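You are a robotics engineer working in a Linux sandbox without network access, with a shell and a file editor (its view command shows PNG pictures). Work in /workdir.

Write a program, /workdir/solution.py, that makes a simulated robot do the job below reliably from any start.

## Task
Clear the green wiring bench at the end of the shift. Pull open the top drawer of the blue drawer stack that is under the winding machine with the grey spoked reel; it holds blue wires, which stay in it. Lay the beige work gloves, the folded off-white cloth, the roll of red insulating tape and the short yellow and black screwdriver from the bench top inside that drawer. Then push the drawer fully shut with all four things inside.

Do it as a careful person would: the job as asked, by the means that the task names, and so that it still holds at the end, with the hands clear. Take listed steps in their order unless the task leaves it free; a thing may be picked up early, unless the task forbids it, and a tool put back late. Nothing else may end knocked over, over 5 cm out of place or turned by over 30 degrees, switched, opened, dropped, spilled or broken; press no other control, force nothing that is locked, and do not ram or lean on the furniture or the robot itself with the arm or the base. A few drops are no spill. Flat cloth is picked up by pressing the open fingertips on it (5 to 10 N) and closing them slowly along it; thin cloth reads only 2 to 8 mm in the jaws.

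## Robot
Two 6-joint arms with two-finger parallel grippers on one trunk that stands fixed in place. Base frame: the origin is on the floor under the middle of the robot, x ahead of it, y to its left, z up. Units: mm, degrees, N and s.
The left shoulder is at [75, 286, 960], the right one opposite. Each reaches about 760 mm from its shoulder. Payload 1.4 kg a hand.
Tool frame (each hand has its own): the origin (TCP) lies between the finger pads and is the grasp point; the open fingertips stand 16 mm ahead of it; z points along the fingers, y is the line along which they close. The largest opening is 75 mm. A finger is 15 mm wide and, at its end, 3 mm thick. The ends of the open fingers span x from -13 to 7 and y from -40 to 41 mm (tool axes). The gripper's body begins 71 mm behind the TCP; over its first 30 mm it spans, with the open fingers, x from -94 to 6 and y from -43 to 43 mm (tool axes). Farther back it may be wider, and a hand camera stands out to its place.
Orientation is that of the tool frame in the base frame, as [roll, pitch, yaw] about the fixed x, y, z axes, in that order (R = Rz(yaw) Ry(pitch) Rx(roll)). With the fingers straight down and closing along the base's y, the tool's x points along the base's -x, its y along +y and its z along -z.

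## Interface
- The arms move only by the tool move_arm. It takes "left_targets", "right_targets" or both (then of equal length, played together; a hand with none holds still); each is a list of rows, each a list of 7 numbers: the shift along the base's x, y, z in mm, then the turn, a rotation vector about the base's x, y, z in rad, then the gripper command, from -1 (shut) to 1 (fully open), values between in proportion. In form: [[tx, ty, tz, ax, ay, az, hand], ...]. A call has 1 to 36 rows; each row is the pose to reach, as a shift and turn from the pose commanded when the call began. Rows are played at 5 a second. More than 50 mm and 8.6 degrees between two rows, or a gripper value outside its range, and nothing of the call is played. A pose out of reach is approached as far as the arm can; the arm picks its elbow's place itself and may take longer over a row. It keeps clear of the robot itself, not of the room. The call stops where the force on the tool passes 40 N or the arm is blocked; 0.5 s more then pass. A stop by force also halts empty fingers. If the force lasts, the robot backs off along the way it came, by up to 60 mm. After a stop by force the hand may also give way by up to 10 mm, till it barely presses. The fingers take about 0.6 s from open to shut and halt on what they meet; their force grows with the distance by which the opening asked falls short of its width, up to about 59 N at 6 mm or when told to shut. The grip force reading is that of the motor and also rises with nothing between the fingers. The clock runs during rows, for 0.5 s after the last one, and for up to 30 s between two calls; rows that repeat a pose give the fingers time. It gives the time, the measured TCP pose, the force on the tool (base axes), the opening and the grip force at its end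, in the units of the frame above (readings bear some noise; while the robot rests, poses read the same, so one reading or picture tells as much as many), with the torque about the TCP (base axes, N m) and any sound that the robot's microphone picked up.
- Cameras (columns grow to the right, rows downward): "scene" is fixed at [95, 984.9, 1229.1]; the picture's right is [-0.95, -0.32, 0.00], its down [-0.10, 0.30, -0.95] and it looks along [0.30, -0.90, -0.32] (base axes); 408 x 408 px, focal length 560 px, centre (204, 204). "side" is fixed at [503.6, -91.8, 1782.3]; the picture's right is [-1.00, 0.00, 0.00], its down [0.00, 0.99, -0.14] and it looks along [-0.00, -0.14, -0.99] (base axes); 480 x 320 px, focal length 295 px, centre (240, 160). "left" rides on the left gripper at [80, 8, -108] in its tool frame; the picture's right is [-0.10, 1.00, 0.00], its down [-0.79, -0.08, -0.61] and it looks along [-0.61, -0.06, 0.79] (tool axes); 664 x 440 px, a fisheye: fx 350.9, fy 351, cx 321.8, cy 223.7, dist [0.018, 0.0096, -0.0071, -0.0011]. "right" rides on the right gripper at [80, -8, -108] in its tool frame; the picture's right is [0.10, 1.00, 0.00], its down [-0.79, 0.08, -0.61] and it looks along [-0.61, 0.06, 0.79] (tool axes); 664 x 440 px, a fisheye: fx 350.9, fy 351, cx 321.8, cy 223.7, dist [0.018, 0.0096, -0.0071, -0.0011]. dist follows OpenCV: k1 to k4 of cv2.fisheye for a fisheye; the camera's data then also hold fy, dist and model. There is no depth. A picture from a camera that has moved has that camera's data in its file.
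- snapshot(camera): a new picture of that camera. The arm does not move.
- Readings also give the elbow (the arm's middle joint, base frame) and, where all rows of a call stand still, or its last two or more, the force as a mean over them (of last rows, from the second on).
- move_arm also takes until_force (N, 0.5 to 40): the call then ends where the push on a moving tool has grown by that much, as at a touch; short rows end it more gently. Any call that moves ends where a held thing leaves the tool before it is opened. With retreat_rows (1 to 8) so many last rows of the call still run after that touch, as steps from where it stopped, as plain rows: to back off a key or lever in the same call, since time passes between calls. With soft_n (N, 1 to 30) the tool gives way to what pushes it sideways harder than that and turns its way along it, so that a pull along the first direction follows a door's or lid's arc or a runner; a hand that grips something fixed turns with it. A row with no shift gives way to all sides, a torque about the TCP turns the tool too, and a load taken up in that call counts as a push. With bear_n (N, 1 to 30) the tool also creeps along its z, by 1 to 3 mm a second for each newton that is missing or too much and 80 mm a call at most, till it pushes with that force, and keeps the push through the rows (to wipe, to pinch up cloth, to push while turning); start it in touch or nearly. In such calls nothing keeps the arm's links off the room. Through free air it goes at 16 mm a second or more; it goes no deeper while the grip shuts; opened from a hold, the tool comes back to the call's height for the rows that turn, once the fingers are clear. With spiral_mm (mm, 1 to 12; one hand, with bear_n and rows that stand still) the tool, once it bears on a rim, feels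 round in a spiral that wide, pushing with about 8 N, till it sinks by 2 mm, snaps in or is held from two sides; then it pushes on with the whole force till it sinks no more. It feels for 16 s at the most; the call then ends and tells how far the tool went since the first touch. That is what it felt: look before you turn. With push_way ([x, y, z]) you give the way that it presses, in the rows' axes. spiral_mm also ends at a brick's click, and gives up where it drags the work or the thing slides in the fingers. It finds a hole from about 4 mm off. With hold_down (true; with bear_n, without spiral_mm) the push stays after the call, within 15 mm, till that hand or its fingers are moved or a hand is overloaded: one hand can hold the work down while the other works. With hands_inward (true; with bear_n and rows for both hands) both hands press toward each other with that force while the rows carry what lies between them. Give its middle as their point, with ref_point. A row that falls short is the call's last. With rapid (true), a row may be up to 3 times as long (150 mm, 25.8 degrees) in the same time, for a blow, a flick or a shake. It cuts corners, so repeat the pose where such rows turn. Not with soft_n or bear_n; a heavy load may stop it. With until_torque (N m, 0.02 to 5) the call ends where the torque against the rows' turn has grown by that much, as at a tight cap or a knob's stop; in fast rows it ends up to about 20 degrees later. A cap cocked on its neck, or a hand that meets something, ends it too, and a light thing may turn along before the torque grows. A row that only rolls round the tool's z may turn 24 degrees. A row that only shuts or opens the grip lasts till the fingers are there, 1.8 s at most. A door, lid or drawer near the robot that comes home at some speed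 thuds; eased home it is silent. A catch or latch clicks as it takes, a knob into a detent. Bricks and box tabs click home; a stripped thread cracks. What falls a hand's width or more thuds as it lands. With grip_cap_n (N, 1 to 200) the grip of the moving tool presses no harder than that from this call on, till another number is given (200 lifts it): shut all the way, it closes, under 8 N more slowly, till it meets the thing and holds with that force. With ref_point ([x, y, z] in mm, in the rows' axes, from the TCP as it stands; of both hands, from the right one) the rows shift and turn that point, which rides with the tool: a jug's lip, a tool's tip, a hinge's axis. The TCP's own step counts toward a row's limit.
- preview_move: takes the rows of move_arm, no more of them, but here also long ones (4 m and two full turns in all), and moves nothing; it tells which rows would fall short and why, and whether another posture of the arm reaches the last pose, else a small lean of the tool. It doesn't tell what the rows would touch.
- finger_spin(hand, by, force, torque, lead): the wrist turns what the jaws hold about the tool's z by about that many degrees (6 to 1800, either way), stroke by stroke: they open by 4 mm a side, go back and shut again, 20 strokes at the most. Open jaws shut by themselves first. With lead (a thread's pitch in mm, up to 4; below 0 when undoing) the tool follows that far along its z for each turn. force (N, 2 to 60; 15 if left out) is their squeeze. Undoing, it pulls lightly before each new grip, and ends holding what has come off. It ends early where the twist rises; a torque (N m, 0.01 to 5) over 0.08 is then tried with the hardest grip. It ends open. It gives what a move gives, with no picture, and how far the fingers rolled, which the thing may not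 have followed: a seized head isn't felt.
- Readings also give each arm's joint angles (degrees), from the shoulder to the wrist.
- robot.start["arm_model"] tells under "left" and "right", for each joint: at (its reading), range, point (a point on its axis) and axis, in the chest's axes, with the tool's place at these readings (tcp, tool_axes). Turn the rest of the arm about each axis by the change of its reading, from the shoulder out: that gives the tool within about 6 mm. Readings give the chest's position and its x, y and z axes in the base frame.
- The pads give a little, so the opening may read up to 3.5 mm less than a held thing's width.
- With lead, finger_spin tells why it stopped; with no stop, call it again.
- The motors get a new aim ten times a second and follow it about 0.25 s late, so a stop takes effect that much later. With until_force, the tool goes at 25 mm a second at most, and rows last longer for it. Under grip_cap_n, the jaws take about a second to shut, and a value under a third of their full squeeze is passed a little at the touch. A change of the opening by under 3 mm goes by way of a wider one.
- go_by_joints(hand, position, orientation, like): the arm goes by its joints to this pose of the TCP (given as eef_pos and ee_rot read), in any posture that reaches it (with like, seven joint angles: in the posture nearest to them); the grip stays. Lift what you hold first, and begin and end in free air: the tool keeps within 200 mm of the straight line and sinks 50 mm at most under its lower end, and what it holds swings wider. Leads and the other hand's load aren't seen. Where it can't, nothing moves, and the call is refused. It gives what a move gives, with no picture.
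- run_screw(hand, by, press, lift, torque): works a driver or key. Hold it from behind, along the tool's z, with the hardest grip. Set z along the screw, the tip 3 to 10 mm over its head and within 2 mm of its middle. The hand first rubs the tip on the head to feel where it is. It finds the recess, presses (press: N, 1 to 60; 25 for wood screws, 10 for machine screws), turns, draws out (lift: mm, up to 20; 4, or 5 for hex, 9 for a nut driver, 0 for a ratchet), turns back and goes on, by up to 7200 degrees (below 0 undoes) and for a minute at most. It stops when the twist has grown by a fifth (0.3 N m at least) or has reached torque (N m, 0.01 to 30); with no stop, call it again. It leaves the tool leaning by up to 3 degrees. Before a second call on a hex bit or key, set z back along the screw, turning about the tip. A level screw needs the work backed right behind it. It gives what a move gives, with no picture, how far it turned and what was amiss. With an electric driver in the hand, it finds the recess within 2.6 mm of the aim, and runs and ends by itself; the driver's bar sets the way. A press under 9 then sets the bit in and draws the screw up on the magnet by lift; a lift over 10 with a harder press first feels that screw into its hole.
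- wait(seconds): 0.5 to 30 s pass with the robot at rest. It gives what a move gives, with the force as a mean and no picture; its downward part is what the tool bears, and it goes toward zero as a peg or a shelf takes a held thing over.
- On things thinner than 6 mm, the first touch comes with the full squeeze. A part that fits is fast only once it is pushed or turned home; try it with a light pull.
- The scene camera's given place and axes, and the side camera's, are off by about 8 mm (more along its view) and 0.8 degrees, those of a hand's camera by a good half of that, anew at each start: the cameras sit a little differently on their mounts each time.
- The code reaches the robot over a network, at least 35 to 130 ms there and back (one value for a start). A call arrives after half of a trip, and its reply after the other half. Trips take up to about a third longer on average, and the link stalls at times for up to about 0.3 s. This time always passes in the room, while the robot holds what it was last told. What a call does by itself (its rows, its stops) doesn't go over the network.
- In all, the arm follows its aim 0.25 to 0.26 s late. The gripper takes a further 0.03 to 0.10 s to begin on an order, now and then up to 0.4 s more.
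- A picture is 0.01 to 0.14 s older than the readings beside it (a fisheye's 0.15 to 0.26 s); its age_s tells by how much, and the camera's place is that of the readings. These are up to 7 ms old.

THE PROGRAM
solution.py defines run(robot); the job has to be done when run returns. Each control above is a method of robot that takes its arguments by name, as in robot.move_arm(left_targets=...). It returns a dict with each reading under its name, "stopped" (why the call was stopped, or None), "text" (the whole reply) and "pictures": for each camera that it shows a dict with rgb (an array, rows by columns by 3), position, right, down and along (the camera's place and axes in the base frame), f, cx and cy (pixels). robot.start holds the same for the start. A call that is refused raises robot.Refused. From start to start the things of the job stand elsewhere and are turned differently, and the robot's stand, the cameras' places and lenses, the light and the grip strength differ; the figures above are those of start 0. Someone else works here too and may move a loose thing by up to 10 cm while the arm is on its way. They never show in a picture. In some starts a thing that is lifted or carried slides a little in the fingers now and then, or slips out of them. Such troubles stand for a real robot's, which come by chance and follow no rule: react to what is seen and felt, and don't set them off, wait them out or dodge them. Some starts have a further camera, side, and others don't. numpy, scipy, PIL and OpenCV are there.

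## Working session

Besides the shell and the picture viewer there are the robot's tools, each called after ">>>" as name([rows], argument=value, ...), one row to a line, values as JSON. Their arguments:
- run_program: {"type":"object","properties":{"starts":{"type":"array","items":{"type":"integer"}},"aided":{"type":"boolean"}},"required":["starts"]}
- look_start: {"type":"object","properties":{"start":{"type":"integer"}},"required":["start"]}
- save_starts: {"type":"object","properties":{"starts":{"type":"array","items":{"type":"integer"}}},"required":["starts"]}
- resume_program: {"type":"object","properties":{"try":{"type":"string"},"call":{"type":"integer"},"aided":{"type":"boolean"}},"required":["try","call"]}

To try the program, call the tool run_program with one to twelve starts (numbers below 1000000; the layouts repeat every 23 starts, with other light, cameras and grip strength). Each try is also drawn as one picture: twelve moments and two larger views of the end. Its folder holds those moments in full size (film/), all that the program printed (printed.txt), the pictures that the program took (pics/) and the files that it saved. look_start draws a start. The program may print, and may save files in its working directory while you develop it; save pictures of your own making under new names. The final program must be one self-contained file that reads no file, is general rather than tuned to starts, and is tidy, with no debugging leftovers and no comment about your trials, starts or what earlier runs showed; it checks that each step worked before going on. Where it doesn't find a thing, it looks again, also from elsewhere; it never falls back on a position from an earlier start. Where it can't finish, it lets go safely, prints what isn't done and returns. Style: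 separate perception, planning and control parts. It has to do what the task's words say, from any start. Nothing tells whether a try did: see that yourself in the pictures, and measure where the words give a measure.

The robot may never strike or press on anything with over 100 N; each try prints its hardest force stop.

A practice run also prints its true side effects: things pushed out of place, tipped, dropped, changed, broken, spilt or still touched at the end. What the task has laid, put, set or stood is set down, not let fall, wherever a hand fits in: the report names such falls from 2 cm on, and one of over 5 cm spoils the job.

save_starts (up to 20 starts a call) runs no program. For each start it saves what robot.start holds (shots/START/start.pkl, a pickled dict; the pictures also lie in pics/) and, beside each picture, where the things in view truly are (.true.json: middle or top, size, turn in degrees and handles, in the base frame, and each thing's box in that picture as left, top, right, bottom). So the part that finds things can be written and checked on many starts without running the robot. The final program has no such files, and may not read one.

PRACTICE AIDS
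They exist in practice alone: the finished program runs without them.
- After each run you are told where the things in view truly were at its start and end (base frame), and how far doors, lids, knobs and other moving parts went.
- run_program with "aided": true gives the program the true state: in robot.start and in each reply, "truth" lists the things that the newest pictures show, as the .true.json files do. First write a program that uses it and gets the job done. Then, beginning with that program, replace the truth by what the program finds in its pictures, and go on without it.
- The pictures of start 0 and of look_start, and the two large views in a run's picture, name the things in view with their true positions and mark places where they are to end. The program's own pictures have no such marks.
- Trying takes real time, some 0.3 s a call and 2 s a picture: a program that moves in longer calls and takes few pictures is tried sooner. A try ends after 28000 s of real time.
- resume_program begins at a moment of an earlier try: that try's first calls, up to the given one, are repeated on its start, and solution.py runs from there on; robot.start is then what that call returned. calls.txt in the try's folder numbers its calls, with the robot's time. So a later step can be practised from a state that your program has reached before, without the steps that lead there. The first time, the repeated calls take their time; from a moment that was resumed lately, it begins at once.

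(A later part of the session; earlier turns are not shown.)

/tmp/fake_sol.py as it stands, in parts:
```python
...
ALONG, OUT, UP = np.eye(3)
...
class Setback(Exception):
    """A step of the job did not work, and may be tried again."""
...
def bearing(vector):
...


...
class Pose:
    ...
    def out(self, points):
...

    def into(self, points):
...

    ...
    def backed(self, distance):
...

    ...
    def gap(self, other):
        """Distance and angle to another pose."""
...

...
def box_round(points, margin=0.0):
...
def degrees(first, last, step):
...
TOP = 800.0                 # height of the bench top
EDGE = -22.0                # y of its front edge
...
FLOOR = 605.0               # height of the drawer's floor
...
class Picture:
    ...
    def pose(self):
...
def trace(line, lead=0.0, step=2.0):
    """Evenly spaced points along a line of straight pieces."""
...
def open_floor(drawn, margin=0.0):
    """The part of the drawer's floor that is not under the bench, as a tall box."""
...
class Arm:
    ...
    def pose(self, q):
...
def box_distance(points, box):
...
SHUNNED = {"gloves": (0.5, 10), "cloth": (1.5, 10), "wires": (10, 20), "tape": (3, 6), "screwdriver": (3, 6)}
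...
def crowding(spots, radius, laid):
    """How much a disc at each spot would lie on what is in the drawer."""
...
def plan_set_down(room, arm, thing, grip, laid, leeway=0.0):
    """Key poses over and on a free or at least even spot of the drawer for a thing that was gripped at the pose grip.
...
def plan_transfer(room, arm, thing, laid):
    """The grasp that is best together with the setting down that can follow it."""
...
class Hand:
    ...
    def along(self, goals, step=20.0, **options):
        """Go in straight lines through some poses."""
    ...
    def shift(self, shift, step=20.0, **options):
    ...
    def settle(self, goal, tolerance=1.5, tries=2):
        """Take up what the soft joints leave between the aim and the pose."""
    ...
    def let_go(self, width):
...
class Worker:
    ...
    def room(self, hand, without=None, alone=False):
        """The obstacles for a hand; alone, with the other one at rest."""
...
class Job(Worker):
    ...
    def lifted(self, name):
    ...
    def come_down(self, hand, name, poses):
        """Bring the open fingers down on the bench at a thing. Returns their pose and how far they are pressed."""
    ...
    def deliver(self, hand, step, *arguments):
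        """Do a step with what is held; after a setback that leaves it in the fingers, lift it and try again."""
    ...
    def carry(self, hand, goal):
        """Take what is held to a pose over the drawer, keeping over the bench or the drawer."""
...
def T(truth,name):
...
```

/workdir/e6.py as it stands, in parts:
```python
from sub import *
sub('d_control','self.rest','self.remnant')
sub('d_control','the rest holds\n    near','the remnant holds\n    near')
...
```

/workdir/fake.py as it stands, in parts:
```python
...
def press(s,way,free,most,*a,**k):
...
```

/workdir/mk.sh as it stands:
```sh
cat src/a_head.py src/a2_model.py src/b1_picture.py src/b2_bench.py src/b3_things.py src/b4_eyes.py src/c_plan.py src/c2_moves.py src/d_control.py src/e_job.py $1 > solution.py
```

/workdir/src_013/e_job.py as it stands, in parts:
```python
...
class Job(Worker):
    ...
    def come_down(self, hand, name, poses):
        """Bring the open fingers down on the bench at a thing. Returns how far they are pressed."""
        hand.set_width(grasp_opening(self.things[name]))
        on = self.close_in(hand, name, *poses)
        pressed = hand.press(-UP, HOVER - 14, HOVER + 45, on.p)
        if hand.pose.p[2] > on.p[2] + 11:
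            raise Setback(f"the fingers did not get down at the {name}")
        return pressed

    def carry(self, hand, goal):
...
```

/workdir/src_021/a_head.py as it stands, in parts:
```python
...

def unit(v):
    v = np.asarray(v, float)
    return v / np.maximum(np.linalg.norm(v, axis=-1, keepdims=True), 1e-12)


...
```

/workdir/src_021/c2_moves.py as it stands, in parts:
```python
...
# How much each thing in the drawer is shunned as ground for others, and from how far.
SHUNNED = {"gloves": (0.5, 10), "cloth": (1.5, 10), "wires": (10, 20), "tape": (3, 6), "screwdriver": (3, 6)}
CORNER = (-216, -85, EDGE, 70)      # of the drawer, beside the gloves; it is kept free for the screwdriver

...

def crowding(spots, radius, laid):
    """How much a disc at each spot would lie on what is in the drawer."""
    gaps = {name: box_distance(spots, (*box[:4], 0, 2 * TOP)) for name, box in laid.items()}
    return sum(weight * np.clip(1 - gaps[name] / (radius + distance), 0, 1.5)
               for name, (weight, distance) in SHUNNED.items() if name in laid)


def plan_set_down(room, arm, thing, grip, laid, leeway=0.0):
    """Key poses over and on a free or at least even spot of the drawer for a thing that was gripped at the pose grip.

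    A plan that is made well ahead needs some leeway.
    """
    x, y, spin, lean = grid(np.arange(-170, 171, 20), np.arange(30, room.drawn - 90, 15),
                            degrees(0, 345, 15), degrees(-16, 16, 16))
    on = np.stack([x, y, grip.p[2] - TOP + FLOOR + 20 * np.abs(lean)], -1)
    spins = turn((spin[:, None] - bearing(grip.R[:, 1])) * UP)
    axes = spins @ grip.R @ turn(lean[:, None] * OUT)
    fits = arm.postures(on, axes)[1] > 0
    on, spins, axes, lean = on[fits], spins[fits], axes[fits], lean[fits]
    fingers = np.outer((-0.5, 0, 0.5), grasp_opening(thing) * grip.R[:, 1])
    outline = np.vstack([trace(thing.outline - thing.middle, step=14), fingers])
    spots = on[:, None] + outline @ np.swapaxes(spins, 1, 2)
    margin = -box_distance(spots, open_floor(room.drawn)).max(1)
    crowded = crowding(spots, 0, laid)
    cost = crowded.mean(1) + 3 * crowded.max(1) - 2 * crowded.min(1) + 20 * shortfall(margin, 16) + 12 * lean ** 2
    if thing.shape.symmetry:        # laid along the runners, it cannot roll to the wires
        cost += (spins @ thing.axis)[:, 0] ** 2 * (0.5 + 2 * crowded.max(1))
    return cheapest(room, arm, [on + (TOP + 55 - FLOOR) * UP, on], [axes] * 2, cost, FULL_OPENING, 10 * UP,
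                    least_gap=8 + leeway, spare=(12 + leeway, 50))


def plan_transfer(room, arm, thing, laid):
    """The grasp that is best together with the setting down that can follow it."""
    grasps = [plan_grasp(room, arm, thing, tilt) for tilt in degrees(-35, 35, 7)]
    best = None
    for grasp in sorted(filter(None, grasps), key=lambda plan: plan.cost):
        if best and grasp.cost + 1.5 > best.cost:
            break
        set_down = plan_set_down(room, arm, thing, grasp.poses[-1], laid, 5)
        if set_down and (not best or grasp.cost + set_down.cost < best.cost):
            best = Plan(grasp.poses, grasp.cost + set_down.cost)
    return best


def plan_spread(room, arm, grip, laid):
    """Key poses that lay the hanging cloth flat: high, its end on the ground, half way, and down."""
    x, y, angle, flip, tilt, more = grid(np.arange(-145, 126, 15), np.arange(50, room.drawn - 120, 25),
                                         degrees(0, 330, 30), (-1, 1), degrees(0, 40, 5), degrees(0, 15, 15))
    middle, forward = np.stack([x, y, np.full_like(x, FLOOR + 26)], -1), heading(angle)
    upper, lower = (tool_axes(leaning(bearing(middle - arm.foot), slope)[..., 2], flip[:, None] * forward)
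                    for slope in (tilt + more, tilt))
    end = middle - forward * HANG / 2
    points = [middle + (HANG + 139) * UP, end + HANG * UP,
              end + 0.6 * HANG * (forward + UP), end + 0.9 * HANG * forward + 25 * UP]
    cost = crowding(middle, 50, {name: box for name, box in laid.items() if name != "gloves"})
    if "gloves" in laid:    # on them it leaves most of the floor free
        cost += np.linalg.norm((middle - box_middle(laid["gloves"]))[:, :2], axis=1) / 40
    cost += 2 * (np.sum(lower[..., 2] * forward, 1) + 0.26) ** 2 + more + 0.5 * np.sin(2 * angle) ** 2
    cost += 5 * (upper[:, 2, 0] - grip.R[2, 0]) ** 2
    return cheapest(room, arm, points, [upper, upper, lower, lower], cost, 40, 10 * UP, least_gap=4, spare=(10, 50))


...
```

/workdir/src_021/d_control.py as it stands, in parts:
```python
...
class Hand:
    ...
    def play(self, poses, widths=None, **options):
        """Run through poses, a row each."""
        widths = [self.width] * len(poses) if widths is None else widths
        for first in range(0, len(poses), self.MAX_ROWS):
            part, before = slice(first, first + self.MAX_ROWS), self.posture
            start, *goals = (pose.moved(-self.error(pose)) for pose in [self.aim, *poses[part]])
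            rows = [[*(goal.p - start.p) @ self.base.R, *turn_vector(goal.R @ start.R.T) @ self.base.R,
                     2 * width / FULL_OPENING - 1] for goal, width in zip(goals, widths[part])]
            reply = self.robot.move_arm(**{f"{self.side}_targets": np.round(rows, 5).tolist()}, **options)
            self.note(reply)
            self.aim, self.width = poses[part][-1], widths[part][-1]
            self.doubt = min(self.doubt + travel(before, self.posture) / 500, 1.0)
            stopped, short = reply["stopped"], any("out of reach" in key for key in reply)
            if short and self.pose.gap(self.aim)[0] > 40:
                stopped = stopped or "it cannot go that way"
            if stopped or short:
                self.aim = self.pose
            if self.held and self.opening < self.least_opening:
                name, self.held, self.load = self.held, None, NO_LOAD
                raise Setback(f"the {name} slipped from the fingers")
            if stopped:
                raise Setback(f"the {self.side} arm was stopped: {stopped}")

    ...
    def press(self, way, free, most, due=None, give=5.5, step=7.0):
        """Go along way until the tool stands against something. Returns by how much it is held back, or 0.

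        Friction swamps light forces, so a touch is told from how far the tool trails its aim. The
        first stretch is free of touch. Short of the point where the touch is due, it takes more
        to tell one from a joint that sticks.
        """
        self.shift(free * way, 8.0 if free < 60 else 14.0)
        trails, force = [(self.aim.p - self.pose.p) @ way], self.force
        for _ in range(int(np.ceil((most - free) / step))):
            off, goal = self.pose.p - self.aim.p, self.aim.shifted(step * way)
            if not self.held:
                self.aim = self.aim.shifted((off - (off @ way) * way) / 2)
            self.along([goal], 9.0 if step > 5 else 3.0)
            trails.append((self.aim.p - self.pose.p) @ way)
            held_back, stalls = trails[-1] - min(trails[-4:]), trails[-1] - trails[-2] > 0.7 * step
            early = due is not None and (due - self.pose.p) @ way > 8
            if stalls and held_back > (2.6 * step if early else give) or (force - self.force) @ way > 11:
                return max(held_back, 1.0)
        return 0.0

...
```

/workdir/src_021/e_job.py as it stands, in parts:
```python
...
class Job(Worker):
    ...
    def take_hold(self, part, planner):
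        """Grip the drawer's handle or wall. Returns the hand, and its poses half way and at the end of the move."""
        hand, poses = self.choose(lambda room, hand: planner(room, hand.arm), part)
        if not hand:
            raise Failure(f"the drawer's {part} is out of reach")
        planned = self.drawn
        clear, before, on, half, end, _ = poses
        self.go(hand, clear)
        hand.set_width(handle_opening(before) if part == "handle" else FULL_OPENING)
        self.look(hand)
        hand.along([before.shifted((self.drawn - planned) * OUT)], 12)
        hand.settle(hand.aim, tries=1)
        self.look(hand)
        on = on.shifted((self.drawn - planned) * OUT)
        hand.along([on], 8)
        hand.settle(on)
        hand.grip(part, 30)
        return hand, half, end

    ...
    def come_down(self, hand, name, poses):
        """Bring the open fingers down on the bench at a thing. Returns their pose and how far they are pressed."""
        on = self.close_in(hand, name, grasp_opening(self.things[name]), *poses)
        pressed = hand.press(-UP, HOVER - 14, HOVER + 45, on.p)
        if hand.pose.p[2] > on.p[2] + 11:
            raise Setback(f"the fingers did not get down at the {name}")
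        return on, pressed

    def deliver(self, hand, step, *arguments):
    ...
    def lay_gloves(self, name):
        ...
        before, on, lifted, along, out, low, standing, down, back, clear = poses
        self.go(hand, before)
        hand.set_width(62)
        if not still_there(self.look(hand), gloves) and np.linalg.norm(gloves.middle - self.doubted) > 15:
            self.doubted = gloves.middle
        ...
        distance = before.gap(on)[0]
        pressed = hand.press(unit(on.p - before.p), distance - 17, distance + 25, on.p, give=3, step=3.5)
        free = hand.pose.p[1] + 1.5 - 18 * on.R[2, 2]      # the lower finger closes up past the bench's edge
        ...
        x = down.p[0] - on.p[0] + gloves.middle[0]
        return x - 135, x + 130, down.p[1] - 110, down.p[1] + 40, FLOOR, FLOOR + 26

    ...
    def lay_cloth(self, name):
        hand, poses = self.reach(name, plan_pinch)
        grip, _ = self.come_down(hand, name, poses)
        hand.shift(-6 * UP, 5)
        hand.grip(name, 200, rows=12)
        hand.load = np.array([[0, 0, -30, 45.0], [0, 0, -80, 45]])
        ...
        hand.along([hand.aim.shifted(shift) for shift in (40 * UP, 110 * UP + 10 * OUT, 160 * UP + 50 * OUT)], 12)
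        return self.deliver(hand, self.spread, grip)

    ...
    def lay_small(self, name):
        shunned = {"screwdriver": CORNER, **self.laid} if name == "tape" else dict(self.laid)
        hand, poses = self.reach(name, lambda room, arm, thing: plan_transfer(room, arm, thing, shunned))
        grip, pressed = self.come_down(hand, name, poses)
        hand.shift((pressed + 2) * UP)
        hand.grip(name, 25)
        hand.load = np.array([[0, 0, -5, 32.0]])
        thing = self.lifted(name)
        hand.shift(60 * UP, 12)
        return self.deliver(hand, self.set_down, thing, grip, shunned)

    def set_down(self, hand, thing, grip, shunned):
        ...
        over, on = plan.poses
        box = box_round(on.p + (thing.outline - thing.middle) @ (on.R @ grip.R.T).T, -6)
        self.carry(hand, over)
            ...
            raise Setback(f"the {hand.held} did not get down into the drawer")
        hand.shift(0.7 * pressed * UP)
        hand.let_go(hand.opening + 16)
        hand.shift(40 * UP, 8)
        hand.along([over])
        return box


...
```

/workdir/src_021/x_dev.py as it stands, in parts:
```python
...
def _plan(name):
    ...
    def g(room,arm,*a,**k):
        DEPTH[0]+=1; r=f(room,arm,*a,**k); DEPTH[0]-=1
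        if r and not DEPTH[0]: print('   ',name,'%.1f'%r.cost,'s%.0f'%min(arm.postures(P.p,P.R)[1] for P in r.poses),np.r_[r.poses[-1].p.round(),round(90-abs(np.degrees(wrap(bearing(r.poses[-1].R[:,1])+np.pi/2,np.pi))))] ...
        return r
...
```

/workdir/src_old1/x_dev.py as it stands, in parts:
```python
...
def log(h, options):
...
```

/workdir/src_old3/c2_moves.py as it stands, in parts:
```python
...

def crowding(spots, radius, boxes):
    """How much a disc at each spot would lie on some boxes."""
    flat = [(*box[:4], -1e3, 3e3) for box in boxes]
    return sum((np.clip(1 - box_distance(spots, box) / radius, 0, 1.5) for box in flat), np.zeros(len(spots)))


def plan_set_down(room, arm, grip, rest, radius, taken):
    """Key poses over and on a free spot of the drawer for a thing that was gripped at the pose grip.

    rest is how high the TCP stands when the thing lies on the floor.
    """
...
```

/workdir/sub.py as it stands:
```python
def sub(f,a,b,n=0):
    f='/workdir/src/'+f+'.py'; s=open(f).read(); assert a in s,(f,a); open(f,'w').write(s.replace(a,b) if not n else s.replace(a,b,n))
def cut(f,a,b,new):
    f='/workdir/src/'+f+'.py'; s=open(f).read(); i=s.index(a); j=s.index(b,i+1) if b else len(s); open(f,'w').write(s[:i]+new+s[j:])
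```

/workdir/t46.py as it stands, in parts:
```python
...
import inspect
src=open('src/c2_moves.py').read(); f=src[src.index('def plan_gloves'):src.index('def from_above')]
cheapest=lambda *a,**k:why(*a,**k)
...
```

```bash
cd /workdir && python - <<'E'
from sub import *
# weights and lists of shunned boxes
sub('c2_moves','''SHUNNED = {"gloves": (0.5, 10), "cloth": (1.5, 10), "wires": (10, 20), "tape": (3, 6), "screwdriver": (3, 6)}
CORNER = (-216, -85, EDGE, 70) ''','''SHUNNED = {"gloves": (3, 20), "cloth": (2, 10), "wires": (10, 16), "tape": (2, 10), "screwdriver": (2, 6),
           "bump": (4, 10)}
CORNER = (-216, -85, EDGE, 80) ''')
cut('c2_moves','def crowding','def plan_set_down','''def crowding(spots, radius, boxes):
    """How much a disc at each spot would lie on what is in the drawer; that is given as pairs of name and box."""
    total = np.zeros(spots.shape[:-1])
    for name, box in boxes:
        weight, distance = SHUNNED[name]
        total += weight * np.clip(1 - box_distance(spots, (*box[:4], 0, 2 * TOP)) / (radius + distance), 0, 1.5)
    return total


''')
sub('c2_moves','def plan_set_down(room, arm, thing, grip, laid, leeway=0.0):','def plan_set_down(room, arm, thing, grip, shunned, leeway=0.0):')
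sub('c2_moves','trace(thing.outline - thing.middle, step=14)','trace((thing.outline - grip.p) * [1, 1, 0], step=14)')
sub('c2_moves','crowded = crowding(spots, 0, laid)','crowded = crowding(spots, 0, shunned)')
sub('c2_moves','def plan_transfer(room, arm, thing, laid):','def plan_transfer(room, arm, thing, shunned):')
sub('c2_moves','grasp.poses[-1], laid, 5)','grasp.poses[-1], shunned, 5)')
sub('c2_moves','{name: box for name, box in laid.items() if name != "gloves"})','[(name, box) for name, box in laid.items() if name != "gloves"])')
sub('e_job','down.p[1] - 110, down.p[1] + 40,','down.p[1] - 125, down.p[1] + 15,')
sub('e_job','''shunned = {"screwdriver": CORNER, **self.laid} if name == "tape" else dict(self.laid)''','''shunned = list(({"screwdriver": CORNER, **self.laid} if name == "tape" else self.laid).items())''')
sub('e_job','''        grip, pressed = self.come_down(hand, name, poses)
        hand.shift((pressed + 2) * UP)
        hand.grip(name, 25)
        hand.load = np.array([[0, 0, -5, 32.0]])
        thing = self.lifted(name)
''','''        hand.shift((self.come_down(hand, name, poses) + 2) * UP)
        hand.grip(name, 25)
        hand.load = np.array([[0, 0, -5, 32.0]])
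        thing, grip = self.lifted(name), hand.pose
''')
sub('e_job','''        grip, _ = self.come_down(hand, name, poses)
        hand.shift(-6 * UP, 5)
''','''        self.come_down(hand, name, poses)
        hand.shift(-6 * UP, 5)
''')
sub('e_job','return self.deliver(hand, self.spread, grip)','return self.deliver(hand, self.spread, poses[-1])')
sub('e_job','Returns their pose and how far they are pressed.','Returns how far they are pressed.')
sub('e_job','        return on, pressed\n','        return pressed\n')
cut('e_job','        box = box_round(on.p + (thing.outline','        hand.shift(0.7 * pressed','''        box = box_round(on.out(grip.into(thing.outline + 15 * UP)), -4)
        self.carry(hand, over)
        shunned.append(("bump", box))       # in case it has to be tried elsewhere
        depth = over.p[2] - on.p[2]
        pressed = hand.press(-UP, depth - 65, depth + 30, give=8)
        if hand.pose.p[2] > on.p[2] + 15 + 15 * sum(name == "bump" for name, _ in shunned):
            raise Setback(f"the {hand.held} did not get down to the drawer's floor")
''')
# handle: a halt just before it
sub('e_job','''        hand.along([on], 8)
        hand.settle(on)
''','''        for goal in (on.backed(22), on):
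            hand.along([goal], 8)
            hand.settle(goal)
''')
# a stop by force is a touch
sub('a_head','''def unit(v):''','''class Bump(Setback):
    """A move has been stopped by force."""


def unit(v):''')
sub('d_control','''                raise Setback(f"the {self.side} arm was stopped: {stopped}")''','''                raise (Bump if "force" in stopped else Setback)(f"the {self.side} arm was stopped: {stopped}")''')
sub('d_control','''            self.along([goal], 9.0 if step > 5 else 3.0)
''','''            try:
                self.along([goal], 9.0 if step > 5 else 3.0)
            except Bump:
                return 1.0
''')
sub('e_job','give=3, step=3.5)','give=2.5, step=2.8)')
E
python fake.py "[]"; (OMP_NUM_THREADS=1 timeout 560 python fake.py "[0,4,6,12,2,18,20]" "{}" x | sed -f f.sed > /tmp/f1.txt &  OMP_NUM_THREADS=1 timeout 560 python fake.py "[1,13,11,3,8,15]" "{}" x | sed -f f.sed > /tmp/f2.txt; wait); cat /tmp/f1.txt /tmp/f2.txt | sed 's/^\([0-9]* [0-9]*s\).*gl [0-9.]* s[0-9]* |/\1/; s/| dr .*| OK/OK/; s/now at [^|]*|//g' | cut -c1-330
```

```text
0 28s pinch 1.8 s68 | spread 3.0 s45 [-41 100 656 5.] | drag 3.8 s36 |  transfer 7.5 s49 | sd 7.0 s42 [-110 120 624 15.] | transfer 8.7 s119 | sd 7.7 s39 [-130 60 630 0.] OK | clock 217
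4 32s pinch 1.8 s80 | spread 2.5 s54 [-11 100 656 4.] | transfer 6.6 s42 | sd 6.1 s80 [-130 120 624 0.] | transfer 10.7 s112 | sd 9.7 s87 [-130 60 630 0.] OK | clock 205
6 33s pinch 2.7 s36 | spread 3.0 s50 [-56 100 656 8.] | drag 15.8 s7 |  transfer 7.2 s44 | sd 6.9 s36 [-130 120 624 0.] | transfer 12.4 s141 | sd 12.3 s45 [-110 90 630 15.] OK | clock 218
12 38s pinch 1.9 s50 | spread 4.7 s40 [-86 100 656 5.] | drag 5.1 s38 |  drag 1.2 s47 |  transfer 23.0 s48 | sd 9.7 s22 [-170 120 630 75.] | transfer 32.2 s238 | sd 14.2 s29 [-130 30 630 15.] OK | clock 233
2 44s the cloth is out of reach | transfer 1.3 s43 | sd 1.0 s146 [-130 120 624 60.] | transfer 12.2 s36 | sd 8.0 s29 [-130 30 634 30.] | drag 9.4 s29 |  pinch 5.2 s27 | spread 2.7 s43 [-56 75 656 15.] | slide 0.5 s105 | slide 0.9 s39 OK | clock 266
18 33s drag 9.5 s28 |  drag 1.3 s40 |  pinch 3.5 s45 | spread 2.7 s44 [-56 75 656 15.] | transfer 0.9 s51 | sd 0.4 s173 [-130 120 624 60.] | transfer 11.1 s50 | sd 11.0 s52 [-130 30 630 0.] | slide 0.5 s105 | slide 0.9 s40 OK | clock 300
20 20s pinch 3.1 s46 | spread 2.1 s95 [ 50 146 656 82.] | drag 3.3 s45 |  transfer 6.0 s44 | sd 5.5 s120 [-130 120 624 30.] | transfer 1.8 s113 | sd 1.1 s73 [-130 45 628 60.] OK | clock 237
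1 27s pinch 2.2 s45 | spread 2.5 s55 [-11 100 656 8.] | drag 5.6 s31 |  transfer 6.5 s43 | sd 6.1 s83 [-130 120 624 0.] | transfer 8.5 s130 | sd 8.5 s37 [-170 60 630 90.] OK | clock 231
13 35s pinch 1.8 s81 | spread 2.5 s54 [-11 100 656 4.] | drag 1.6 s39 |  transfer 6.4 s49 | sd 6.1 s80 [-130 120 624 0.] | transfer 10.6 s186 | sd 10.1 s63 [-110 45 624 0.] OK | clock 219
11 29s pinch 2.8 s47 | spread 3.0 s50 [-56 100 656 8.] | drag 6.8 s34 |  transfer 6.9 s50 | sd 6.7 s36 [-130 120 624 0.] | transfer 10.5 s156 | sd 9.9 s44 [-170 60 630 75.] OK | clock 218
3 58s pinch 2.2 s90 | spread 4.2 s158 [ 13 35 656 74.] | transfer 15.2 s48 | sd 14.8 s22 [130 90 624 90.] | transfer 10.3 s158 | sd 9.7 s151 [-170 105 630 90.] OK | clock 197
8 50s pinch 2.4 s43 | spread 3.7 s173 [ 13 35 656 71.] | transfer 6.2 s42 | sd 5.6 s58 [170 105 630 90.] | transfer 8.6 s155 | sd 7.8 s128 [-170 105 627 90.] OK | clock 219
15 27s the cloth is out of reach | transfer 0.9 s48 | sd 0.4 s173 [-130 120 624 60.] | transfer 16.6 s29 | sd 10.7 s69 [-130 30 637 15.] | drag 9.4 s29 |  pinch 5.1 s28 | spread 2.7 s44 [-56 75 656 15.] | slide 0.5 s105 | slide 0.9 s40 OK | clock 268
```

```bash
cd /workdir && python - <<'E'
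from sub import *
sub('c2_moves','CORNER = (-216, -85, EDGE, 80) ','CORNER = (-216, -85, EDGE, 70) ')
sub('c2_moves','margin = -box_distance(spots, open_floor(room.drawn)).max(1)','margin = -box_distance(spots, np.add(open_floor(room.drawn), (0, 0, -30, -30, 0, 0))).max(1)')
sub('c2_moves','[on + (TOP + 55 - FLOOR) * UP, on], [axes] * 2','[on + (TOP + 55 - FLOOR) * UP + 52 * OUT, on], [axes] * 2')
sub('c2_moves','''    A plan that is made well ahead needs some leeway.''','''    The way down slants in under the bench's edge. A plan that is made well ahead needs some leeway.''')
sub('e_job','''        depth = over.p[2] - on.p[2]
        pressed = hand.press(-UP, depth - 65, depth + 30, give=8)
''','''        depth, way = over.gap(on)[0], unit(on.p - over.p)
        pressed = hand.press(way, depth - 65, depth + 30, give=8)
''')
sub('e_job','''        hand.shift(0.7 * pressed * UP)
        hand.let_go(hand.opening + 16)
        hand.shift(40 * UP, 8)
''','''        hand.shift(-0.7 * pressed * way)
        hand.let_go(hand.opening + 16)
        hand.shift(-40 * way, 8)
''')
sub('x_dev',"print('   ',name,'%.1f'%r.cost,","print('   ',name,'%.1f'%r.cost,*(['>%.0f'%np.degrees(bearing(r.poses[-1].R@a[1].R.T@a[0].axis))] if name=='plan_set_down' else []),")
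E
python fake.py "[]"; (OMP_NUM_THREADS=1 timeout 560 python fake.py "[0,4,6,12,2,18,20]" "{}" x | sed -f f.sed > /tmp/f1.txt &  OMP_NUM_THREADS=1 timeout 560 python fake.py "[1,13,11,3,8,15]" "{}" x | sed -f f.sed > /tmp/f2.txt; wait); cat /tmp/f1.txt /tmp/f2.txt | sed 's/^\([0-9]* [0-9]*s\).*gl [0-9.]* s[0-9]* |/\1/; s/| dr .*| OK/OK/; s/now at [^|]*|//g' | cut -c1-330
```

```text
0 19s pinch 1.8 s68 | spread 3.0 s45 [-41 100 656 5.] | drag 3.8 s36 |  transfer 3.4 s49 | sd 3.1 >-45 s52 [-130 120 624 15.] | transfer 5.5 s92 | sd 3.6 >-90 s37 [-130 45 631 0.] OK | clock 217
4 19s pinch 1.8 s80 | spread 2.5 s54 [-11 100 656 4.] | transfer 2.5 s42 | sd 2.0 >-60 s71 [-130 120 624 0.] | transfer 3.8 s92 | sd 1.7 >-106 s59 [-130 45 634 15.] OK | clock 204
6 21s pinch 2.7 s36 | spread 3.0 s50 [-56 100 656 8.] | drag 15.8 s7 |  transfer 3.5 s44 | sd 3.1 >-45 s60 [-130 120 624 15.] | transfer 12.3 s141 | sd 12.1 >105 s45 [-110 45 630 15.] OK | clock 217
12 24s pinch 1.9 s50 | spread 4.7 s40 [-86 100 656 5.] | drag 5.1 s38 |  drag 1.2 s47 |  transfer 23.0 s48 | sd 6.3 >31 s25 [-170 120 630 90.] | transfer 32.6 s238 | sd 14.5 >105 s27 [-130 30 630 15.] OK | clock 234
2 25s the cloth is out of reach | transfer 1.3 s43 | sd 1.0 >-50 s163 [-130 120 624 60.] | transfer 11.9 s36 | sd 7.6 >57 s32 [-130 30 634 30.] | drag 9.4 s29 |  pinch 5.2 s27 | spread 2.7 s43 [-56 75 656 15.] | slide 0.5 s105 | slide 0.9 s39 OK | clock 266
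18 26s drag 9.5 s28 |  drag 1.3 s40 |  pinch 3.5 s45 | spread 2.7 s44 [-56 75 656 15.] | transfer 0.5 s51 | sd 0.0 >-60 s183 [-130 120 624 60.] | transfer 10.4 s50 | sd 10.2 >75 s30 [-130 30 630 15.] | slide 0.5 s105 | slide 0.9 s40 OK | clock 300
20 23s pinch 3.1 s46 | spread 2.1 s95 [ 50 146 656 82.] | drag 3.3 s45 |  transfer 2.0 s44 | sd 1.6 >-65 s149 [-130 120 624 15.] | transfer 2.0 s114 | sd 1.3 >-105 s128 [-130 45 632 15.] OK | clock 229
1 17s pinch 2.2 s45 | spread 2.5 s55 [-11 100 656 8.] | drag 5.6 s31 |  transfer 2.2 s43 | sd 1.8 >-60 s79 [-130 120 624 0.] | transfer 1.9 s159 | sd 1.8 >-90 s70 [-130 45 624 0.] OK | clock 228
13 24s pinch 1.8 s81 | spread 2.5 s54 [-11 100 656 4.] | drag 1.6 s39 |  transfer 2.3 s49 | sd 2.0 >-60 s71 [-130 120 624 0.] | transfer 9.0 s74 | sd 5.2 >-90 s84 [-130 45 630 0.] OK | clock 225
11 17s pinch 2.8 s47 | spread 3.0 s50 [-56 100 656 8.] | drag 6.8 s34 |  transfer 3.4 s50 | sd 3.1 >-35 s60 [-130 120 624 15.] | transfer 2.8 s192 | sd 2.6 >-90 s35 [-130 45 624 0.] OK | clock 215
3 37s pinch 2.2 s90 | spread 4.2 s158 [ 13 35 656 74.] | transfer 14.4 s48 | sd 13.8 >30 s28 [130 90 624 90.] | transfer 10.3 s158 | sd 9.7 >-0 s157 [-170 105 630 90.] OK | clock 198
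8 34s pinch 2.4 s43 | spread 3.7 s173 [ 13 35 656 71.] | transfer 6.2 s42 | sd 5.6 >41 s58 [170 105 630 90.] | transfer 8.5 s155 | sd 7.8 >0 s129 [-170 105 627 90.] OK | clock 217
15 38s the cloth is out of reach | transfer 0.5 s48 | sd 0.0 >-60 s183 [-130 120 624 60.] | transfer 15.5 s29 | sd 10.4 >105 s36 [-150 30 631 15.] | drag 9.4 s29 |  pinch 5.1 s28 | spread 2.7 s44 [-56 75 656 15.] | slide 0.5 s105 | slide 0.9 s40 OK | clock 267
```

```bash
cd /workdir && sed -i 's/"tape": (2, 10), "screwdriver": (2, 6),/"tape": (1, 10), "screwdriver": (2, 6),/' src/c2_moves.py && python fake.py "[]" && cp -r src src_022 && cat > sm.sh <<'E'
# sm.sh RUNPREFIX: set-downs and troubles
for d in runs/$1*; do echo "$d $(grep -h -A40 'plan_set_down' $d/log.txt | grep 'plan_set_down\|laid [ts]\|  press' | sed 's/aim.*//; s/laid \(.\).*true/\1/; s/plan_set_down/|/; s/\] \[.*//; s/press [0-9.]*/p/' | grep -v 'p .* 8[0-9][0-9]\.' | tr -d '\n' | sed 's/  */ /g; s/\. / /g; s/\.[0-9]\([] ]\)/\1/g')" | cut -c6-230; done
E
```

```text
(no output)
```

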